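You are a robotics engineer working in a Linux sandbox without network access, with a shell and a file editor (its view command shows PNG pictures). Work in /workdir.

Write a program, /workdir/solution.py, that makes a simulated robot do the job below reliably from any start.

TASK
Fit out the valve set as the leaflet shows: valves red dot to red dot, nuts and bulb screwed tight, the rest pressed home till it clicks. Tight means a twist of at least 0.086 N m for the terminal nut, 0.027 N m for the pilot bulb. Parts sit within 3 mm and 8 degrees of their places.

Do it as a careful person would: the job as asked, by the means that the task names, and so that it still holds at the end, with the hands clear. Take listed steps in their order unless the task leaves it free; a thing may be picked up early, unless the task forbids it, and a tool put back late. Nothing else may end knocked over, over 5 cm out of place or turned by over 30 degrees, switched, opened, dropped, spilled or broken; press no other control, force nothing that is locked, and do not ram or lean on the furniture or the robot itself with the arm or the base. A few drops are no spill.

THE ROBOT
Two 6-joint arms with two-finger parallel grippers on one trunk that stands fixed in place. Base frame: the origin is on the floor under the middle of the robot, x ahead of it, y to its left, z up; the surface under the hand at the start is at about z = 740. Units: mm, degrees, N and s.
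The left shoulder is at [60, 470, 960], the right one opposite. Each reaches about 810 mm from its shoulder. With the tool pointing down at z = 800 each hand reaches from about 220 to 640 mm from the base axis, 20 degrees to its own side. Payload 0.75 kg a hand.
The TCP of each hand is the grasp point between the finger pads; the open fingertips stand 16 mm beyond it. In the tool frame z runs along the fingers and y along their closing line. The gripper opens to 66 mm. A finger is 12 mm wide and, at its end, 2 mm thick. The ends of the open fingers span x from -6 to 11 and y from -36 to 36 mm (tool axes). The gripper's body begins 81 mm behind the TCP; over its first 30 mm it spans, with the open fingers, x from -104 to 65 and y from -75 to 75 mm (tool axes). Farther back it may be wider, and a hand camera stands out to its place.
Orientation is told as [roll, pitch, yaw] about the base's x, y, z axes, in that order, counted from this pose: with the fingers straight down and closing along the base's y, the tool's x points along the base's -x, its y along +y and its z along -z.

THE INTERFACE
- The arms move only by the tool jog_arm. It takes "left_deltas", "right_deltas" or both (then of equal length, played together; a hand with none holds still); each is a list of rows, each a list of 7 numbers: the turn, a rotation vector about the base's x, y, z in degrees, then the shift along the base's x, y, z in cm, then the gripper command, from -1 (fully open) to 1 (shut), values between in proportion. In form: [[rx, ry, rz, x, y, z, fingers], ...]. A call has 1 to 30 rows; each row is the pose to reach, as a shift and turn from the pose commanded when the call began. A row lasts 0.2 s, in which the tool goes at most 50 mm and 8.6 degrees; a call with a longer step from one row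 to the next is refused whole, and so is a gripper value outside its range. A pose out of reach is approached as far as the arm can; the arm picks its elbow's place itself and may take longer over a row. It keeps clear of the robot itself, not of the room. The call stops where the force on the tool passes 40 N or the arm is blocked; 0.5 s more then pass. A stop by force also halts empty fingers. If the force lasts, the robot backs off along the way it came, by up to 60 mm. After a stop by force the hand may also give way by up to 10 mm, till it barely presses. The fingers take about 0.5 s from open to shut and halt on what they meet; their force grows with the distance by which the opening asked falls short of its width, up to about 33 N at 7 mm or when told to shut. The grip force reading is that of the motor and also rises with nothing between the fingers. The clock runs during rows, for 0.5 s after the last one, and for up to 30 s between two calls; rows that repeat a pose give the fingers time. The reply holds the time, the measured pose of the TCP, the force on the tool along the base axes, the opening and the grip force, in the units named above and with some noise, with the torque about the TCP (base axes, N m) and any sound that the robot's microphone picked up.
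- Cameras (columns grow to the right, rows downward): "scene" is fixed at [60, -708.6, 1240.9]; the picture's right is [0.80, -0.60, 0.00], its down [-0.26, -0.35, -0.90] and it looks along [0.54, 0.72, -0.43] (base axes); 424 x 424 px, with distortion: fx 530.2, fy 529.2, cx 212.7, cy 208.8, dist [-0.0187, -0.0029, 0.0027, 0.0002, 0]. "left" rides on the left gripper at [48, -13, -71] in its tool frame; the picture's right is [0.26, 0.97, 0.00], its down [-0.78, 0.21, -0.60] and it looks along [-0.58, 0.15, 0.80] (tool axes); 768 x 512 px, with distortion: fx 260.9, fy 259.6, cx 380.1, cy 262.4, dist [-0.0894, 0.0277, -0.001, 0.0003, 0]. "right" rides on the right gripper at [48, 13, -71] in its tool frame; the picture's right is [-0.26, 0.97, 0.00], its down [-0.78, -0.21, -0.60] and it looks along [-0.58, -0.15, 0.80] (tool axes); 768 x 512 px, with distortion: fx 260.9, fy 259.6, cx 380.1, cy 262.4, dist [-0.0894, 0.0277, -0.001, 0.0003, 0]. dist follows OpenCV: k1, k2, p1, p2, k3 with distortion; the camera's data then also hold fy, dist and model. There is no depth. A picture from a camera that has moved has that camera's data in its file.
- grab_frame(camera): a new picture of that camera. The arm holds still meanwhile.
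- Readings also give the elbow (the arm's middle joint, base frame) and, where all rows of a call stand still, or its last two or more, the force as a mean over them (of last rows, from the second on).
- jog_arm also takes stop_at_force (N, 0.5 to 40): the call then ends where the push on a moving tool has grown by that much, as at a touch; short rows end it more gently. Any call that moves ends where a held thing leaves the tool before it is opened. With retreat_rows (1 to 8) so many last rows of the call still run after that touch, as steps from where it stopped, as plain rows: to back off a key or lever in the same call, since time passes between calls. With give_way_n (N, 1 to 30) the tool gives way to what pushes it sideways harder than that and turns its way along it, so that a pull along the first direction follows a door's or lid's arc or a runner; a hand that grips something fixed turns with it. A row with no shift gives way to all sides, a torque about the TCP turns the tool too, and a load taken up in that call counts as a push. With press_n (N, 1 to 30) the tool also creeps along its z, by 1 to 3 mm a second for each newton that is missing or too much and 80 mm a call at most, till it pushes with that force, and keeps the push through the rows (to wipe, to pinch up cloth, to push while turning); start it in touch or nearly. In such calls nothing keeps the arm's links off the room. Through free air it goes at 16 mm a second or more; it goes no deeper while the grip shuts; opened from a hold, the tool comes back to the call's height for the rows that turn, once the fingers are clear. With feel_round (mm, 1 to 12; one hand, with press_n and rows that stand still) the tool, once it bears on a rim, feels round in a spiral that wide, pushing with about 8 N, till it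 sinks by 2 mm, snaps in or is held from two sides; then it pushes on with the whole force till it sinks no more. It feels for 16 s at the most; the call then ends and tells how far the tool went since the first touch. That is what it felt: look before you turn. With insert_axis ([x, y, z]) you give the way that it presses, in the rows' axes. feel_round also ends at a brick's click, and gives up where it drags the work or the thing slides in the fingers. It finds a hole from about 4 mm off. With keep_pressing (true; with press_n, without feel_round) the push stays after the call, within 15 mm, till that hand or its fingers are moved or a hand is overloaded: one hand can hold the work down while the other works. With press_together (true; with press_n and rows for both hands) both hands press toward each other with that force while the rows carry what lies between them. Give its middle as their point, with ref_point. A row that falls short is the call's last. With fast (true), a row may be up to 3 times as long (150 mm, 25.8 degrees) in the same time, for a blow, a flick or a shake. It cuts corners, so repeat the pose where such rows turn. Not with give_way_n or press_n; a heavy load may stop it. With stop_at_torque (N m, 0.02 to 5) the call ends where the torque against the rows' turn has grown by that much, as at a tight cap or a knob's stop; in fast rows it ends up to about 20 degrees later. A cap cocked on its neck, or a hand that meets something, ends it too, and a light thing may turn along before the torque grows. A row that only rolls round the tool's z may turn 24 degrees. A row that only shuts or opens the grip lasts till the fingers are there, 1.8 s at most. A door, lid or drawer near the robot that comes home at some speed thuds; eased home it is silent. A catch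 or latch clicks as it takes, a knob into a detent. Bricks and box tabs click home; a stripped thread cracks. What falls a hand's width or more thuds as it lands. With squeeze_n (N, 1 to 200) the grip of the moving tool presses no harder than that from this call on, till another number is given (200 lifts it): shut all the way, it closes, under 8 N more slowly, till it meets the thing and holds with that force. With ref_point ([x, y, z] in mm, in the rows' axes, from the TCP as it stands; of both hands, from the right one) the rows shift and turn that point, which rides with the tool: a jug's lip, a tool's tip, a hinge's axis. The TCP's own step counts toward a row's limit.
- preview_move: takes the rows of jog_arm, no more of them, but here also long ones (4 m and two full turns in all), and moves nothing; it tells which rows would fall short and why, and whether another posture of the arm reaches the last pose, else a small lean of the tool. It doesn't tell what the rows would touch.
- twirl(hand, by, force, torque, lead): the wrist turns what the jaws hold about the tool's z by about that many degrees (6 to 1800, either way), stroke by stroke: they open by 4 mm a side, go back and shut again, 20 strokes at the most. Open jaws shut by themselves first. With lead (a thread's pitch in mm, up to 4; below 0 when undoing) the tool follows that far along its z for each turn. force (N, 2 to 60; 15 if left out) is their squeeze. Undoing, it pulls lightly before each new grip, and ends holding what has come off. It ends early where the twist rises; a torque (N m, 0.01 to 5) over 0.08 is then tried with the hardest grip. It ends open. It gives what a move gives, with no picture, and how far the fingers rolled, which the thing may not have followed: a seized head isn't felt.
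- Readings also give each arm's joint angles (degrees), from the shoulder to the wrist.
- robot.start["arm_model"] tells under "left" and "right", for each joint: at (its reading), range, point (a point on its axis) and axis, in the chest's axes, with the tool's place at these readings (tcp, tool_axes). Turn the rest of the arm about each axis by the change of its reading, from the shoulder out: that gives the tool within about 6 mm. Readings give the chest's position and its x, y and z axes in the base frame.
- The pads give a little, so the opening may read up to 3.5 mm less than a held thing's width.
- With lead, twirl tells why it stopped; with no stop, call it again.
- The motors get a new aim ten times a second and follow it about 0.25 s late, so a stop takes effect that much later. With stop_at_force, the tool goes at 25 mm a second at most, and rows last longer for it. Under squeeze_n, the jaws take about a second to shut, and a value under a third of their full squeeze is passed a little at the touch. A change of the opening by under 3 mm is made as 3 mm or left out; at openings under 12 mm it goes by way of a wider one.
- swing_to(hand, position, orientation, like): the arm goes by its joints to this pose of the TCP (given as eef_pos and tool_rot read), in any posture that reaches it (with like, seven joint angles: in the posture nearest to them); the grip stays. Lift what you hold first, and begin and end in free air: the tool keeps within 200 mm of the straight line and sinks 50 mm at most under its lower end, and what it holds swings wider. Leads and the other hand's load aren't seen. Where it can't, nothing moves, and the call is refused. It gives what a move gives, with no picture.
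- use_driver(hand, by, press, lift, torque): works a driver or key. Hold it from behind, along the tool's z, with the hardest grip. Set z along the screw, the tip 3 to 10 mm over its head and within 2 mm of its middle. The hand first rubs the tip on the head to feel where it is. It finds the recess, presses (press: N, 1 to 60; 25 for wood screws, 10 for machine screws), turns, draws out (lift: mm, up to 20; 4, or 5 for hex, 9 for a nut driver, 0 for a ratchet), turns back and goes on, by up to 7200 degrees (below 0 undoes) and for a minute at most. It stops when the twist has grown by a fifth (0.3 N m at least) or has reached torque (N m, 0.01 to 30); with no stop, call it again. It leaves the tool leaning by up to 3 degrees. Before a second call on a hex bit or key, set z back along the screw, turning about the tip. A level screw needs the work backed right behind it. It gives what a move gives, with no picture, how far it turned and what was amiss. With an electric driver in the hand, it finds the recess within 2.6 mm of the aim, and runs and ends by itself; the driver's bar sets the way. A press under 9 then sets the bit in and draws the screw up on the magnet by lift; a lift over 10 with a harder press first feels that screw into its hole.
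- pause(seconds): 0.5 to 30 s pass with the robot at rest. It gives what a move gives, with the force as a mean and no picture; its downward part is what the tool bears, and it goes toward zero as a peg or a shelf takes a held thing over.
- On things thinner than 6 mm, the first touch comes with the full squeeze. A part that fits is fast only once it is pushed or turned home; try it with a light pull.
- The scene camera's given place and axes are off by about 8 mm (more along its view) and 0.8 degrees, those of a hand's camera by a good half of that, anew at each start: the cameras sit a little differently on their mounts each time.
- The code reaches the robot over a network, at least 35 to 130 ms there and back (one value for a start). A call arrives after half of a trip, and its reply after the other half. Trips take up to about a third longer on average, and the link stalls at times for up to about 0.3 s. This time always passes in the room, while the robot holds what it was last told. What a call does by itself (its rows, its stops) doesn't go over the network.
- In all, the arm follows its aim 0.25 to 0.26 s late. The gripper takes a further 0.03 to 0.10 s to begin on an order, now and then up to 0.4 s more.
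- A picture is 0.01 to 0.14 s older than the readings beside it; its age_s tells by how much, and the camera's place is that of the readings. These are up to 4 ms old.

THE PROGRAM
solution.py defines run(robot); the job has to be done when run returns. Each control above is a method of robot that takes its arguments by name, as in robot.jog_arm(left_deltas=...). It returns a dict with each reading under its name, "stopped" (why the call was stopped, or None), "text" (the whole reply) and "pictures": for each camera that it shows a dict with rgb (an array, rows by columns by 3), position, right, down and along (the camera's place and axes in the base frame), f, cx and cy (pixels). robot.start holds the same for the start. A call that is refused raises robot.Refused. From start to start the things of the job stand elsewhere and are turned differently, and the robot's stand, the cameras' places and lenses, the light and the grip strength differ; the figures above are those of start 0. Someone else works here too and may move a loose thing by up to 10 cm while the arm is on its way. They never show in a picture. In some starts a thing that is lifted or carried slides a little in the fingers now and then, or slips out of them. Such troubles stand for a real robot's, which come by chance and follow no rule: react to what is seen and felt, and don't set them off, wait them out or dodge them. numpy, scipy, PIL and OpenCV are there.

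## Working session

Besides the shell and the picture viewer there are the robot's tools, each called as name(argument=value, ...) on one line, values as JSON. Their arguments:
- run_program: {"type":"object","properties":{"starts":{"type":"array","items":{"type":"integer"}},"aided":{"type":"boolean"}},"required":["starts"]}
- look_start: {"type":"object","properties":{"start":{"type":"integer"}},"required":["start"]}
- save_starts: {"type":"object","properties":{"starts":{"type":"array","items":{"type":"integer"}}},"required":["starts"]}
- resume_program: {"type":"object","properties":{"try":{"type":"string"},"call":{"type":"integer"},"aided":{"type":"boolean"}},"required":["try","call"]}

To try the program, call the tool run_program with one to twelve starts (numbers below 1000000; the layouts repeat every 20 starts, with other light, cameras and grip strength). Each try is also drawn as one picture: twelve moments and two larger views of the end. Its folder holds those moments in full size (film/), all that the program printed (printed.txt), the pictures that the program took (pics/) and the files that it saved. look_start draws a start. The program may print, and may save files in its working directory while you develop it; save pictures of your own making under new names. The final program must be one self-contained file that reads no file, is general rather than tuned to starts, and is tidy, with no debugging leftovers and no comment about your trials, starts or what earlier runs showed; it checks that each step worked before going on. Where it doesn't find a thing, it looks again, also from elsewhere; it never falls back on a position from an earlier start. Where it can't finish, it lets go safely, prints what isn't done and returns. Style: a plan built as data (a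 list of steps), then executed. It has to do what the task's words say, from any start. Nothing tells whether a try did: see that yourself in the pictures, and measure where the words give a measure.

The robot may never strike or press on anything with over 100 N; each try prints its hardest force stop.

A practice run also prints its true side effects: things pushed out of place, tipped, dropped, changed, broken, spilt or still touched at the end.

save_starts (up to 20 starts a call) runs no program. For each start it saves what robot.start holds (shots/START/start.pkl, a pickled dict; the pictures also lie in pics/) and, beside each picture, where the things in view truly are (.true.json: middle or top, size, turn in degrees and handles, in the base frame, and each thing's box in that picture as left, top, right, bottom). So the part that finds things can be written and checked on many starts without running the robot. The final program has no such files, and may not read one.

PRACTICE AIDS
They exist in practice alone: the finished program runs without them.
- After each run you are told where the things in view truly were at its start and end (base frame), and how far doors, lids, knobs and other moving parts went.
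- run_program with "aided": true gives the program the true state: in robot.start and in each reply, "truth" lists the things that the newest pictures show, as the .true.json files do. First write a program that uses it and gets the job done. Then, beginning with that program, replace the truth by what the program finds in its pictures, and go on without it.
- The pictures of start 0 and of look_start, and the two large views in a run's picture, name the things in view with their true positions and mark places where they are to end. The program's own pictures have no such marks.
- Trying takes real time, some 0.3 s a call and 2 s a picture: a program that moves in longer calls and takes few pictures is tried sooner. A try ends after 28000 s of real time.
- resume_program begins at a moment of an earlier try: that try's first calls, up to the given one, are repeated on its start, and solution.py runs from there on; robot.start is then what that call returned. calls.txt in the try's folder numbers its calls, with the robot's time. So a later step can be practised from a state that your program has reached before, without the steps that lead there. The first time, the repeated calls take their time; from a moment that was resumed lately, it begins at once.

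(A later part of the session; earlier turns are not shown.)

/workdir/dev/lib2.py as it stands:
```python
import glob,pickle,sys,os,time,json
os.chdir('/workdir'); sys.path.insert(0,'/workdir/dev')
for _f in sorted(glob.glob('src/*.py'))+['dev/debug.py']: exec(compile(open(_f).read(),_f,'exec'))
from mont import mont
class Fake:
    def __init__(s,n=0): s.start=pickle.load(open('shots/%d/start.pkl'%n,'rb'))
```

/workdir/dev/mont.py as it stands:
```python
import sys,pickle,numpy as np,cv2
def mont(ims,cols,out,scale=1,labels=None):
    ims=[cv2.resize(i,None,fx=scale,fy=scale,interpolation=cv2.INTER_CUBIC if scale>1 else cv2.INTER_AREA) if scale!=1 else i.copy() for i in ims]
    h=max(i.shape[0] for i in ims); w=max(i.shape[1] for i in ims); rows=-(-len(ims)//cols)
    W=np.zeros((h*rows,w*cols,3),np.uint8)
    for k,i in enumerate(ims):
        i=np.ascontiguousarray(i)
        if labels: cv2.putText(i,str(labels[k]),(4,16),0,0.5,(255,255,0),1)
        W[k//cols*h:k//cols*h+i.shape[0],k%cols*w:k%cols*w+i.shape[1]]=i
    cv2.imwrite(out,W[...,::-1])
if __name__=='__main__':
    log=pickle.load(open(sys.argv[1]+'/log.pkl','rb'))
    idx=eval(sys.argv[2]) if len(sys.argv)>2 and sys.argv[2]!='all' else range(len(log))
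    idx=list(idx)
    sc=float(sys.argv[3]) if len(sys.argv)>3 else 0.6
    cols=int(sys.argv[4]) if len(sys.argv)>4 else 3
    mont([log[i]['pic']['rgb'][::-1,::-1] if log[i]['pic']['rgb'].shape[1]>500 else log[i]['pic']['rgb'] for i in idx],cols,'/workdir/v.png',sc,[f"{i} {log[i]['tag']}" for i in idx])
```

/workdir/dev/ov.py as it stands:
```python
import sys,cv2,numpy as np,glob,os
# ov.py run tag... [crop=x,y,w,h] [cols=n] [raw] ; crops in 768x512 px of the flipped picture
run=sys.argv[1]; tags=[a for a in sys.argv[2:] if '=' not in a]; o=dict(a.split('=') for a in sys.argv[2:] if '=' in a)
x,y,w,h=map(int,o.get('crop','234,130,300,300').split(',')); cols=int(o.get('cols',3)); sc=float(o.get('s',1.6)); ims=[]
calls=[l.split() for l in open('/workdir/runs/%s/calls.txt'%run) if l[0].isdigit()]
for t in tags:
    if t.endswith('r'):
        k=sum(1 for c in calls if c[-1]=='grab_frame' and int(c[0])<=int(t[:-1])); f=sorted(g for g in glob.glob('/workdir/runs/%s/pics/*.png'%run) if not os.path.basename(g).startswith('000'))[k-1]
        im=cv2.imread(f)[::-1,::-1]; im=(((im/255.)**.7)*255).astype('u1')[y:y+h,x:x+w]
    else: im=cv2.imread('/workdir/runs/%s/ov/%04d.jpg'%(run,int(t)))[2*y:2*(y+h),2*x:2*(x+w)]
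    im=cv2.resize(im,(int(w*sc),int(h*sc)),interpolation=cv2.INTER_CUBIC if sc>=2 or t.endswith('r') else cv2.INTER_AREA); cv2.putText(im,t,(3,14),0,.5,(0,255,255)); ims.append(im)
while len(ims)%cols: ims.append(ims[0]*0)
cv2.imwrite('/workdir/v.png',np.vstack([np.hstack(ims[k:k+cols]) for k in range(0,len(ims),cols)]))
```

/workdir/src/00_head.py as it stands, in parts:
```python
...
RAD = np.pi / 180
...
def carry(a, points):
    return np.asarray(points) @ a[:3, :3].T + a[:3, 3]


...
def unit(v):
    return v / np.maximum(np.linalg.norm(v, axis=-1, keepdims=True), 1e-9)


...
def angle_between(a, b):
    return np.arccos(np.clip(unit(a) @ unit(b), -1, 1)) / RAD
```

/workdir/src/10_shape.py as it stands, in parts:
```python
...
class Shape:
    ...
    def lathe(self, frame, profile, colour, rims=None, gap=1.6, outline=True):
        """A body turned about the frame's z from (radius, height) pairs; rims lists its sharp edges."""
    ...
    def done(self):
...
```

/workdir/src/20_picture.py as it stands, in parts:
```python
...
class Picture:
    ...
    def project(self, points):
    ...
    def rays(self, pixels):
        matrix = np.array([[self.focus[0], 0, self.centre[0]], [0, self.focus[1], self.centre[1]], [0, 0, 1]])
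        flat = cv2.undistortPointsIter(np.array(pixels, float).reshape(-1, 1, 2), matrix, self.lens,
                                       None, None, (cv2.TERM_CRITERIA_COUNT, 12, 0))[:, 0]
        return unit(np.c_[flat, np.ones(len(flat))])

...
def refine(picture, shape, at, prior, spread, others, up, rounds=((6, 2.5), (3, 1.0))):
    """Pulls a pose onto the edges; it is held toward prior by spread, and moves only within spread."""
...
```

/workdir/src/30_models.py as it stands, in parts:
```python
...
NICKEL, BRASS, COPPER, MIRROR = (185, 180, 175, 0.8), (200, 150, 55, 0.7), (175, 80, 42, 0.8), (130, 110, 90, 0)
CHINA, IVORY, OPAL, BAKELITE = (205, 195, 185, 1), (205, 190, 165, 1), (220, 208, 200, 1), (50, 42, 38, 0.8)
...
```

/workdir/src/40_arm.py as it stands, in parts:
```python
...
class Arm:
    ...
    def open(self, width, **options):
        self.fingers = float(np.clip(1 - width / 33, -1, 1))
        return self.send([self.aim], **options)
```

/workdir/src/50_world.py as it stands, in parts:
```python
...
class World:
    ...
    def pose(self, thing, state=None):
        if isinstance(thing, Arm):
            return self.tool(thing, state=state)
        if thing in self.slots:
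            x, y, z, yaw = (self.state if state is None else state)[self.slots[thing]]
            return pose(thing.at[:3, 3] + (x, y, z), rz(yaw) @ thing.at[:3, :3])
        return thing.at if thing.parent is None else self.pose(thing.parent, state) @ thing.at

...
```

```bash
cd /workdir; sed -n '/pilot bulb/,/^46 /p' runs/013_start17/log.txt | cut -c1-175 | sed 's/  */ /g' | grep -v "^[0-9]* jog" | head -50; sed -n '/copper strap$/,/left nut/p' runs/013_start17/log.txt | grep -E "glide|STATE" | sed -n 6,22p | cut -c1-150 | sed 's/  */ /g'; python dev/ov.py 013_start17 26 29 31 41 41r 190 206 208 259 crop=284,150,200,200 s=2 cols=3
```

```text
 [16] ===== pilot bulb
 [16] grasp right 2.42 24.00 90
17 swing l t17.1 [336.5, 320.6, 991.9] F [5.3, -1.5, 1.0] T [-0.04, -0.1, -0.07] w 66.0 0.0 
19 swing r t19.7 [564.3, -306.4, 822.0] F [-4.5, -1.8, 0.7] T [-0.05, 0.05, 0.01] w 27.0 0.2 
 [20] track board sup 0.49 n 662 [1.02 0.41 1.94 0.22 0.07 0.05]
 [20] part pilot bulb sup 0.70 n 38 score 15.32 [ 0.09 0.13 -0.37 0.05 0.14 0. ]
 [21] glide err [ 0.65 0.06 -0.26] rot [ 0.02 -0.25 -0.16] q [ 21.87 35.21 94.57 -22.64 28.58 40.99] e [ 0.3 0.51 0.26 -0.38 -0.12 0.39]
 [22] track board sup 0.43 n 646 [ 0.03 0.42 0.55 0.01 0.04 -0.1 ]
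 [22] track board sup 0.43 n 646 [ 0.03 0.46 0.53 0.01 0.04 -0.09]
 [22] part pilot bulb sup 0.53 n 51 score 12.03 [-0.2 -0.08 -0.1 0.07 -0.01 0. ]
 [23] glide err [ 0.49 -0.62 -0.01] rot [-0.13 -0.12 -0.02] q [ 21.84 37.14 94.64 -24.01 26.84 42.44] e [ 0.17 0.47 0.23 -0.28 0.07 0.05]
 [24] closed 14.80
 [25] glide err [-0.56 0.55 -0.33] rot [-0.05 0.35 -0.09] q [ 21.86 33.98 94.05 -20.47 31.09 38.84] e [0.19 2.07 0.66 0.24 0.43 0.04]
 [26] track board sup 0.46 n 641 [ 0.46 -1.32 0.18 0.15 -0.13 -0.1 ]
 [26] part pilot bulb sup 0.52 n 58 score 9.84 [-3.01 1.41 -0.31 4.4 6.51 -0.01]
 [27] glide err [-0.23 0.25 -0.58] rot [0.05 0.07 0.34] q [ 21.79 30.31 92.89 -17.93 35.58 35.52] e [ 0.12 1.98 0.98 0.21 -0.21 -0.32]
28 swing r t29.8 [581.6, -130.1, 864.1] F [-9.6, -6.0, -0.1] T [-0.02, -0.03, -0.04] w 14.8 10.0 
 [29] track case sup 0.58 n 597 [ 0.65 2.15 -1.47 0.2 -0.73 -0.12]
 [29] part pilot bulb sup 0.56 n 60 score 16.61 [ 0.25 -0.02 0.59 -0.51 -0.25 -0. ]
 [30] glide err [-7.68 -5.52 -1.2 ] rot [-0.19 -0.04 -0.05] q [ 29.05 62.66 29.39 13.21 78.27 -56.77] e [-0.24 1.05 0.23 -0.13 0.36 0.27]
 [31] track case sup 0.55 n 559 [ 0.13 -0.04 0.17 -0.09 -0.09 0.05]
 [31] part pilot bulb sup 0.46 n 57 score 11.10 [ 0.19 0.28 0.6 0.46 1.1 -0.05]
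 [31] part pilot bulb sup 0.49 n 56 score 12.40 [ 0.33 0.24 0.92 0.67 1.61 -0.08]
 [32] glide err [-11.28 -8.17 -1.24] rot [-0. -0.08 -0.07] q [ 29.28 62.03 31.59 12.54 77.45 -56.76] e [-0.3 2.3 0.57 0.05 -0.24 -0.12]
 [33] glide err [-11.3 -8.07 -1.04] rot [ 0.02 -0.11 -0.09] q [ 29.29 61.96 31.7 12.54 77.37 -56.76] e [-0.3 1.63 1.34 0. -0.48 -0.19]
 [34] glide err [-10.14 -7.14 -0.73] rot [-0.11 -0.04 -0.16] q [ 29.34 63.12 30.36 12.44 77.63 -56.56] e [-0.26 0.38 1.49 -0.13 -0.42 -0.11]
 [34] STATE [ 5.83 -10.96 6.27] tilt [-0.11 -0.03] yaw -0.16
 [35] glide err [-9.93 -6.64 -0.61] rot [-0.07 0.04 -0.13] q [ 29.35 63.61 30.14 12.52 77.43 -56.64] e [-0.2 0.74 0.76 -0.14 0.16 0.39]
 [35] STATE [ 5.33 -10.73 2.39] tilt [-0.06 0.05] yaw -0.13
 [36] glide err [-10.13 -6.94 0.5 ] rot [-0.14 0.13 -0.11] q [ 29.34 63.75 30.4 12.52 77.15 -56.73] e [-0.13 0.83 -0.11 -0.18 0.48 0.44]
 [36] STATE [ 5.63 -11.03 -0.5 ] tilt [-0.13 0.14] yaw -0.11
 [36] STATE [ 5.63 -11.03 -0.5 ] tilt [-0.13 0.14] yaw -0.11
 [41] track case sup 0.56 n 604 [ 0.63 0.05 -0.48 0.16 -0.26 -0.16]
 [41] part pilot bulb sup 0.43 n 51 score 6.23 [ 0.07 0.12 -5.16 -3.97 2.64 0.02]
 [41] HEIGHT 0 -5.16
 [43] stroke 0 tz 0.02 e6 -0.46 z -1.23 False
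 [50] part pilot bulb sup 0.46 n 52 score 8.77 [ 0.16 0.37 -5.22 -2.97 1.02 0. ]
 [50] HEIGHT 2 -5.22
 [52] stroke 2 tz 0.08 e6 -0.18 z -1.72 False
 [56] stroke 3 tz 0.03 e6 -0.04 z -1.12 False
 [59] track case sup 0.56 n 598 [ 0.01 0.2 -0.24 0.04 -0.06 -0.02]
 [59] part pilot bulb sup 0.48 n 51 score 8.54 [ 0.24 0.47 -5.33 -3.67 1.91 0.01]
 [59] HEIGHT 4 -5.33
 [61] stroke 4 tz 0.05 e6 -0.25 z -1.33 False
 [65] stroke 5 tz 0.06 e6 -0.34 z -1.32 False
 [68] track case sup 0.57 n 605 [-0.06 -0.04 0.2 0.04 0.01 0. ]
 [68] part pilot bulb sup 0.44 n 51 score 7.70 [ 0.09 0.15 -5.05 -3.36 1.9 0.01]
 [68] HEIGHT 6 -5.05
 [72] EXP 0 {} tz [0.1 0.08 0.05 0.07] e6 -0.35 turned -89.84 w 26.90 False 
 [77] EXP 0 {} tz [0.08 0.06 0.04 0.07] e6 -0.53 turned -89.84 w 26.90 False 
 [210] glide err [-0.02 0.35 -0.97] rot [-0.11 0.11 -0.13] q [ 37.56 54.8 45.15 1.35 74.58 -61.3 ] e [-0.23 2.56 -0.14 0.04 0.35 -0.03]
 [211] glide err [0.19 0.45 2.8 ] rot [ 0.15 -0.13 0.16] q [ 37.53 54.61 45.89 1.45 73.71 -61.67] e [-0.09 1.65 0.16 0.05 0.24 0.07]
 [211] STATE [-0.47 0.3 11.1 ] tilt [ 0.13 -0.15] yaw 0.16
 [212] glide err [1.01 0.47 4.97] rot [ 0.24 -0.39 0.09] q [ 37.51 54.64 46.2 1.36 73.11 -61.63] e [-0.08 0.13 0.17 0.02 0.18 -0.27]
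 [212] STATE [-0.4 1.21 9.27] tilt [ 0.19 -0.42] yaw 0.09
 [213] glide err [-0.35 0.94 0.44] rot [-0.01 0.21 0.23] q [ 37.57 54.5 44.4 1.51 75.67 -61.63] e [-0.05 2.56 0.26 0.13 0.49 -0.4 ]
 [215] glide err [-1.03 0.56 -0.65] rot [-0.11 0.12 0.23] q [ 38.7 55.79 43.21 -1.64 76.4 -60.26] e [-0.16 0.65 0.88 0.08 0.06 -0.35]
 [216] glide err [1.94 3.25 5.07] rot [ 0.51 -0.6 0.12] q [ 38.71 55.76 42.19 -1.61 76.5 -60.14] e [ 0.26 1.48 -0.24 0.09 0.31 -0.23]
 [217] glide err [1.09 1.28 2.22] rot [ 0.12 -0.19 0.1 ] q [ 38.63 56.2 42.93 -1.66 75.87 -60.19] e [ 0.31 0.76 -0.53 0.06 0.47 -0.28]
 [217] STATE [-1.16 1.32 10.52] tilt [ 0.1 -0.21] yaw 0.10
 [218] glide err [1.28 1.37 6.12] rot [ 0.14 -0.22 0.1 ] q [ 38.63 56.23 42.89 -1.66 75.85 -60.19] e [ 0.3 0.67 -0.88 0.01 0.99 -0.3 ]
 [218] STATE [-1.23 1.53 10.42] tilt [ 0.11 -0.24] yaw 0.10
 [219] glide err [ 0.23 -0.35 1.22] rot [-0.07 -0.09 0.04] q [ 38.59 55.32 42.69 -1.74 77.18 -60.17] e [ 0.27 2.17 0.88 -0.12 0.05 -0.25]
 [221] glide err [ 0.74 -0.93 1.21] rot [ 0.07 -0.09 0.06] q [ 38.74 55.18 44.22 -2.75 75.6 -59.89] e [-0.39 2.07 0.41 0.09 0.03 -0.4 ]
 [222] glide err [1.15 0.65 0.17] rot [ 0.34 -0.42 -0.04] q [ 38.84 55.19 44.42 -2.77 74.97 -59.66] e [-0.29 0.39 1.27 0.07 -0.73 -0.18]
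 [223] glide err [1.35 0.24 2.66] rot [-0.03 -0.56 -0.06] q [ 38.92 55.47 44.45 -3.16 74.78 -59.49] e [-0.21 0.36 0.45 -0.32 -0.12 0.07]
 [223] STATE [ 1.47 1.54 10.98] tilt [-0.1 -0.55] yaw -0.06[ WARN:0@0.130] global loadsave.cpp:275 findDecoder imread_('/workdir/runs/013_start17/ov/0190.jpg'): can't open/read file: check file path/integrity
Traceback (most recent call last):
  File "/workdir/dev/ov.py", line 10, in <module>
    else: im=cv2.imread('/workdir/runs/%s/ov/%04d.jpg'%(run,int(t)))[2*y:2*(y+h),2*x:2*(x+w)]
             ~~~~~~~~~~~~~~~~~~~~~~~~~~~~~~~~~~~~~~~~~~~~~~~~~~~~~~~^^^^^^^^^^^^^^^^^^^^^^^^^
TypeError: 'NoneType' object is not subscriptable
```

```bash
cd /workdir; sed -n '/copper strap$/,/left nut/p' runs/013_start17/log.txt | grep -E "part|track" | cut -c1-150 | sed 's/  */ /g'; python dev/ov.py 013_start17 22 26 26r 31 41r 204 209 214 214r crop=284,150,200,200 s=2 cols=3
```

```text
 [198] track board sup 0.55 n 847 [ 1.07 -1.57 0.47 -0.08 -0.45 -0.14]
 [198] part copper strap sup 0.45 n 200 score 18.28 [-0.13 0.07 -0.04 -0.11 0.13 0.03]
 [198] part copper strap sup 0.46 n 200 score 18.42 [-0.16 0.06 -0.11 -0.3 0.27 0.03]
 [200] track board sup 0.51 n 721 [ 0.63 -0.06 0.05 0.1 -0.23 -0.08]
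 [200] part copper strap sup 0.43 n 187 score 15.39 [-0.16 0.2 -0.23 -0.2 0.15 0.02]
 [200] part copper strap sup 0.44 n 184 score 15.83 [-0.28 0.25 -0.43 -0.46 0.36 -0. ]
 [204] track board sup 0.54 n 781 [-0.24 0. 0.03 0.05 -0.11 0.03]
 [204] part copper strap sup 0.55 n 145 score 20.92 [-1.53 -0.08 0.91 -1.13 0.81 0.34]
 [207] track case sup 0.59 n 685 [ 1.04 -0.56 -0.88 -0.23 -0.28 -0.04]
 [207] part copper strap sup 0.55 n 129 score 19.26 [-0.86 0.46 -1.88 -0.48 2.55 1.23]
 [209] track case sup 0.58 n 576 [ 0.52 -0.34 -0.48 -0.11 -0.12 0.01]
 [209] part copper strap sup 0.53 n 126 score 20.17 [-0.04 -0.09 0.15 -0.63 0.06 0.08]
 [214] track case sup 0.59 n 584 [-0.16 -0.17 0.13 -0.13 -0.06 0.05]
 [214] part copper strap sup 0.56 n 127 score 21.71 [-0.2 -0.21 0.6 -0.77 2.94 -0.19]
 [220] track case sup 0.58 n 561 [ 0.28 -0.16 -0.11 -0.14 -0.13 0. ]
 [220] part copper strap sup 0.54 n 129 score 20.26 [ 0.04 -0.16 0.82 -0.7 0.83 -0.03]
 [226] track case sup 0.56 n 549 [ 0.3 -0.09 -0.07 -0.03 -0.08 0. ]
 [226] part copper strap sup 0.55 n 132 score 21.17 [-0.12 -0.22 0.68 -0.81 1.37 0.16]
 [232] track case sup 0.57 n 566 [-0.25 0.08 -0.22 0.02 -0.04 0.03]
 [232] part copper strap sup 0.55 n 132 score 21.80 [ 0.01 0. -0.03 -0.07 0.44 0.22]
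 [236] track case sup 0.58 n 558 [ 0.13 -0.01 -0.1 -0.03 -0.05 -0.02]
 [236] part copper strap sup 0.55 n 131 score 21.59 [-0.04 -0.03 -0.14 -0.26 0.34 -0.03]
```

View /workdir/v.png

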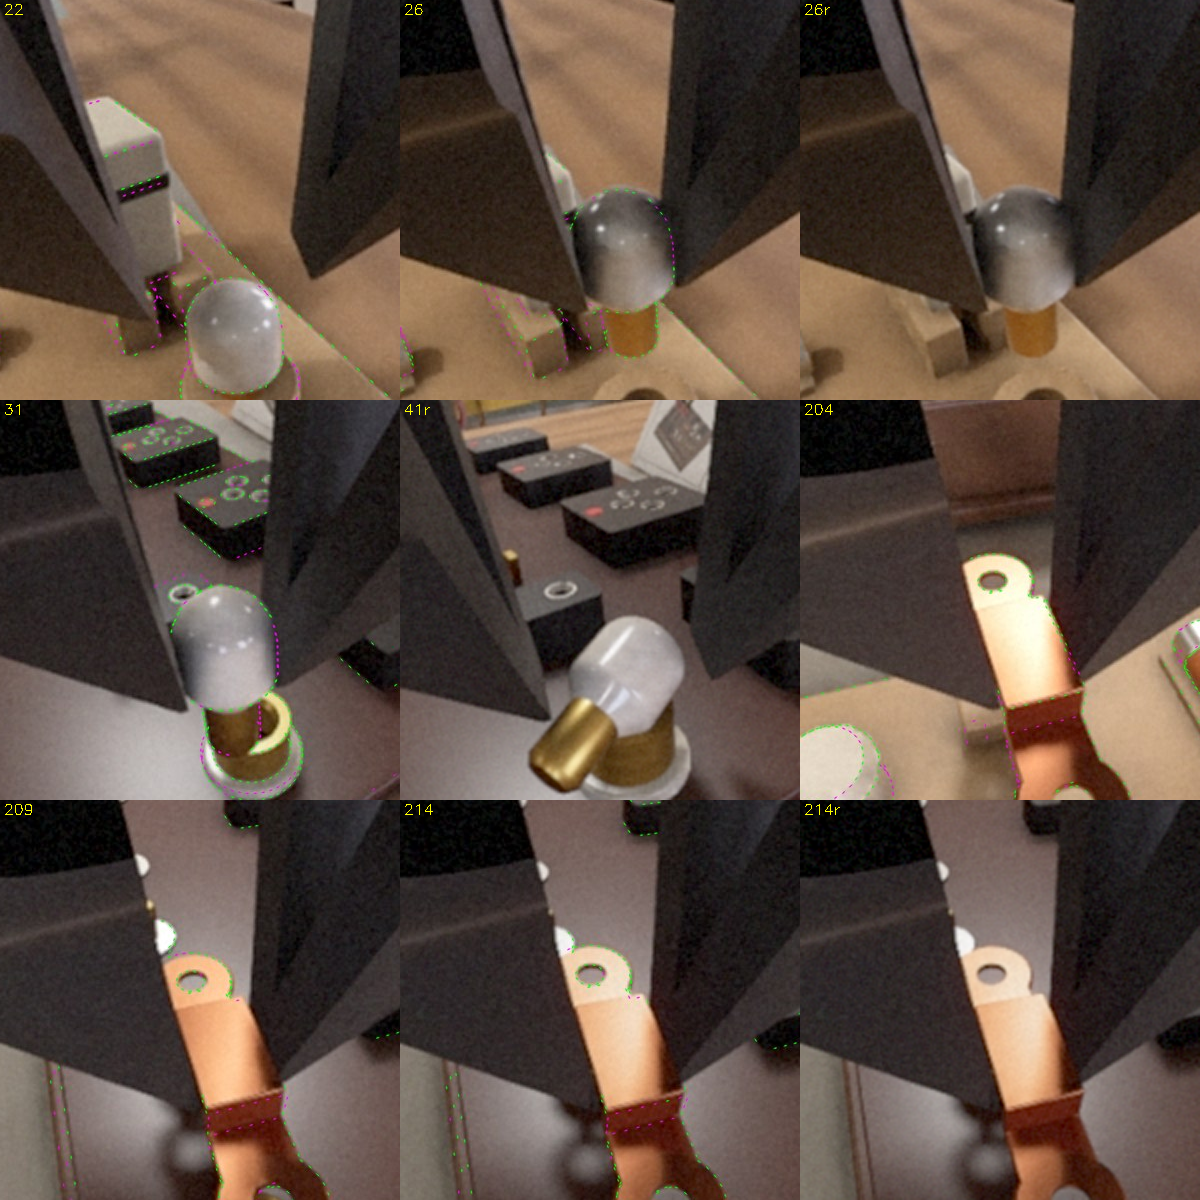

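```bash
cd /workdir; python - <<'E'
import cv2,numpy as np,glob,os
def raw(run,t):
    calls=[l.split() for l in open('runs/%s/calls.txt'%run) if l[0].isdigit()]
    k=sum(1 for c in calls if c[-1]=='grab_frame' and int(c[0])<=t); f=sorted(g for g in glob.glob('runs/%s/pics/*.png'%run) if not os.path.basename(g).startswith('000'))[k-1]
    return cv2.imread(f)[::-1,::-1]
o=[]
for run,t,x,y in(('012_start14',71,357,205),('013_start17',26,350,235),('013_start17',41,340,252),('013_start17',29,350,235)):
    im=raw(run,t)[y:y+100,x:x+100]; im=(((im/255.)**.6)*255).astype('u1'); o.append(cv2.resize(im,None,fx=5,fy=5,interpolation=cv2.INTER_CUBIC))
cv2.imwrite('v.png',np.vstack([np.hstack(o[:2]),np.hstack(o[2:])]))
E
```

```text
(no output)
```

View /workdir/v.png

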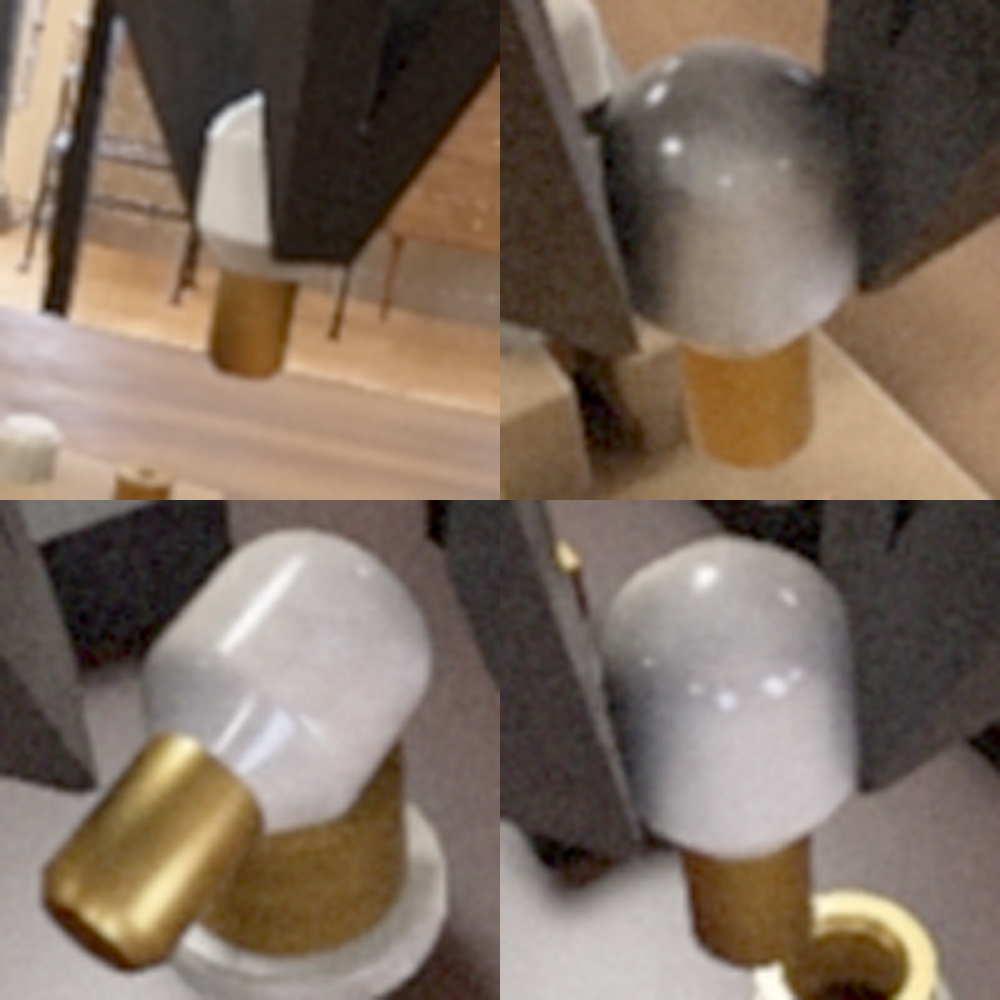

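```bash
cd /workdir; cat > dev/t19.py <<'E'
from lib2 import *
from scipy.optimize import least_squares
def raw(run,t):
    calls=[l.split() for l in open('runs/%s/calls.txt'%run) if l[0].isdigit()]
    k=sum(1 for c in calls if c[-1]=='grab_frame' and int(c[0])<=t); f=sorted(g for g in glob.glob('runs/%s/pics/*.png'%run) if not os.path.basename(g).startswith('000'))[k-1]
    j=json.load(open(f[:-4]+'.json')); return j,cv2.imread(f)[...,::-1]
j,_=raw('012_start14',71); print({k:j[k] for k in j if k!='text'})
E
python dev/t19.py
```

```text
{'position': [365.5, 103.4, 906.0], 'right': [0.9734, 0.1435, -0.1789], 'down': [0.1998, -0.1472, 0.9688], 'along': [0.1127, -0.9786, -0.1719], 'f': 260.9, 'cx': 380.1, 'cy': 262.4, 'fy': 259.6, 'dist': [-0.0894, 0.0277, -0.001, 0.0003, 0], 'model': 'radial', 'age_s': 0.046}
```

```bash
cd /workdir; cat > dev/t19.py <<'E'
from lib2 import *
from scipy.optimize import least_squares
def raw(run,t):
    calls=[l.split() for l in open('runs/%s/calls.txt'%run) if l[0].isdigit()]
    k=sum(1 for c in calls if c[-1]=='grab_frame' and int(c[0])<=t); f=sorted(g for g in glob.glob('runs/%s/pics/*.png'%run) if not os.path.basename(g).startswith('000'))[k-1]
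    j=json.load(open(f[:-4]+'.json')); j['rgb']=cv2.imread(f)[...,::-1]; return Picture(j)
def shape(p):
    rc,ch,lc,zg,zt,hd=p; R=8.0
    dome=[(R*np.cos(a*RAD),zt+hd*np.sin(a*RAD)) for a in(0,22,45,68,85)]
    return Shape().lathe((0,0),[(rc-ch,0),(rc,ch),(rc,lc)],BRASS,[]).lathe((0,0),[(rc-.3,lc),(R,zg)]+dome,OPAL,[]).done()
# run, call, crop origin, tip centre px, top px (5x crop), glass width px
V=[('012_start14',71,357,205,(245,370),(262,85),125),('013_start17',26,350,235,(252,440),(238,70),250),('013_start17',41,340,252,(95,435),(335,100),250),('013_start17',29,350,235,(253,440),(232,70),250)]
views=[]
for run,t,x,y,tip,top,w in V:
    pic=raw(run,t); px=lambda v: np.array([767-(x+v[0]/5),511-(y+v[1]/5)])
    a,b=pic.rays([px(tip),px(top)]); d=16*260/(w/5)
    best=None; sh=shape((4.8,1,12.5,17,27,8)); up=pic.told[2,:3]
    for dd in np.arange(-32,33,4.):
      for s in(.92,1,1.08):
        A=a*(d*s+dd*.8); Bv=b*(d*s-dd*.2); z=unit(Bv-A); xx=unit(np.cross(z,[0,0,1.])); at=pose((A+Bv)/2-z*17,np.c_[xx,np.cross(z,xx),z])
        if t!=41 and angle_between(z,up)>14: continue
        f=refine(pic,sh,at,at,np.diag([1.5,1.5,1.5,3,3,.1]),[],up)
        if best is None or f.support>best.support: best=f
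    print(t,best.support,angle_between(best.at[:3,2],up)); views.append([pic,best.at,up])
p=np.array([4.8,1,12.5,17,27,8.])
def total(p,keep=False):
    sh=shape(p); s=0
    for v in views:
        f=refine(v[0],sh,v[1],v[1],np.diag([1,1,1,1,1,.1]),[],v[2],((3,1.0),)); s+=f.support
        if keep: v[1]=f.at; v[3:]=[f]
    return s
for it in range(8):
    for k in range(6):
        c=[(total(p+d*np.eye(6)[k]),d) for d in np.array([-1,-.5,0,.5,1])*(.3 if k==0 else .6 if k==1 else 1)]; p[k]+=max(c)[1]; s=total(p,True)
    print(p,s,[round(angle_between(v[1][:3,2],v[2]),1) for v in views])
o=[]
for (run,t,x,y,*_),v in zip(V,views):
    im=cv2.resize((((v[0].rgb[::-1,::-1,::-1][y:y+100,x:x+100]/255.)**.6)*255).astype('u1'),None,fx=4,fy=4,interpolation=cv2.INTER_CUBIC)
    for q in v[0].project(carry(v[3].at,v[3].outline.points)): cv2.circle(im,(int((767-q[0]-x+.5)*4),int((511-q[1]-y+.5)*4)),1,(0,255,0),-1)
    o.append(im)
cv2.imwrite('v.png',np.hstack(o))
E
python dev/t19.py
```

```text
71 0.6320291755964748 6.632812530869004
26 0.5348038359609673 5.203853805880415
41 0.5702488616220792 33.60604732689797
29 0.7784646693211926 2.634761564822634
[ 4.65  1.   13.   17.5  27.    7.5 ] 2.5714711286825627 [np.float64(6.1), np.float64(6.3), np.float64(33.7), np.float64(1.9)]
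[ 4.65  1.   13.   17.5  27.    7.5 ] 2.621142022372675 [np.float64(7.3), np.float64(6.4), np.float64(34.0), np.float64(1.9)]
[ 4.65  1.6  13.   17.5  27.    7.5 ] 2.5908317837550756 [np.float64(7.1), np.float64(4.6), np.float64(34.5), np.float64(3.3)]
[ 4.65  1.9  13.   17.   27.    6.5 ] 2.6154761588617284 [np.float64(5.6), np.float64(3.0), np.float64(36.3), np.float64(5.1)]
[ 4.65  1.9  13.   17.   27.    6.5 ] 2.6390076407870953 [np.float64(5.7), np.float64(3.0), np.float64(39.2), np.float64(5.1)]
[ 4.65  1.9  13.   17.   27.    6.5 ] 2.6429414231648183 [np.float64(6.0), np.float64(3.0), np.float64(40.3), np.float64(5.2)]
[ 4.65  1.9  13.   17.   27.    6.5 ] 2.644209304282038 [np.float64(6.2), np.float64(3.0), np.float64(41.0), np.float64(5.1)]
[ 4.65  1.9  13.   17.   27.    6.5 ] 2.643844381862252 [np.float64(6.2), np.float64(3.0), np.float64(41.4), np.float64(5.1)]
```

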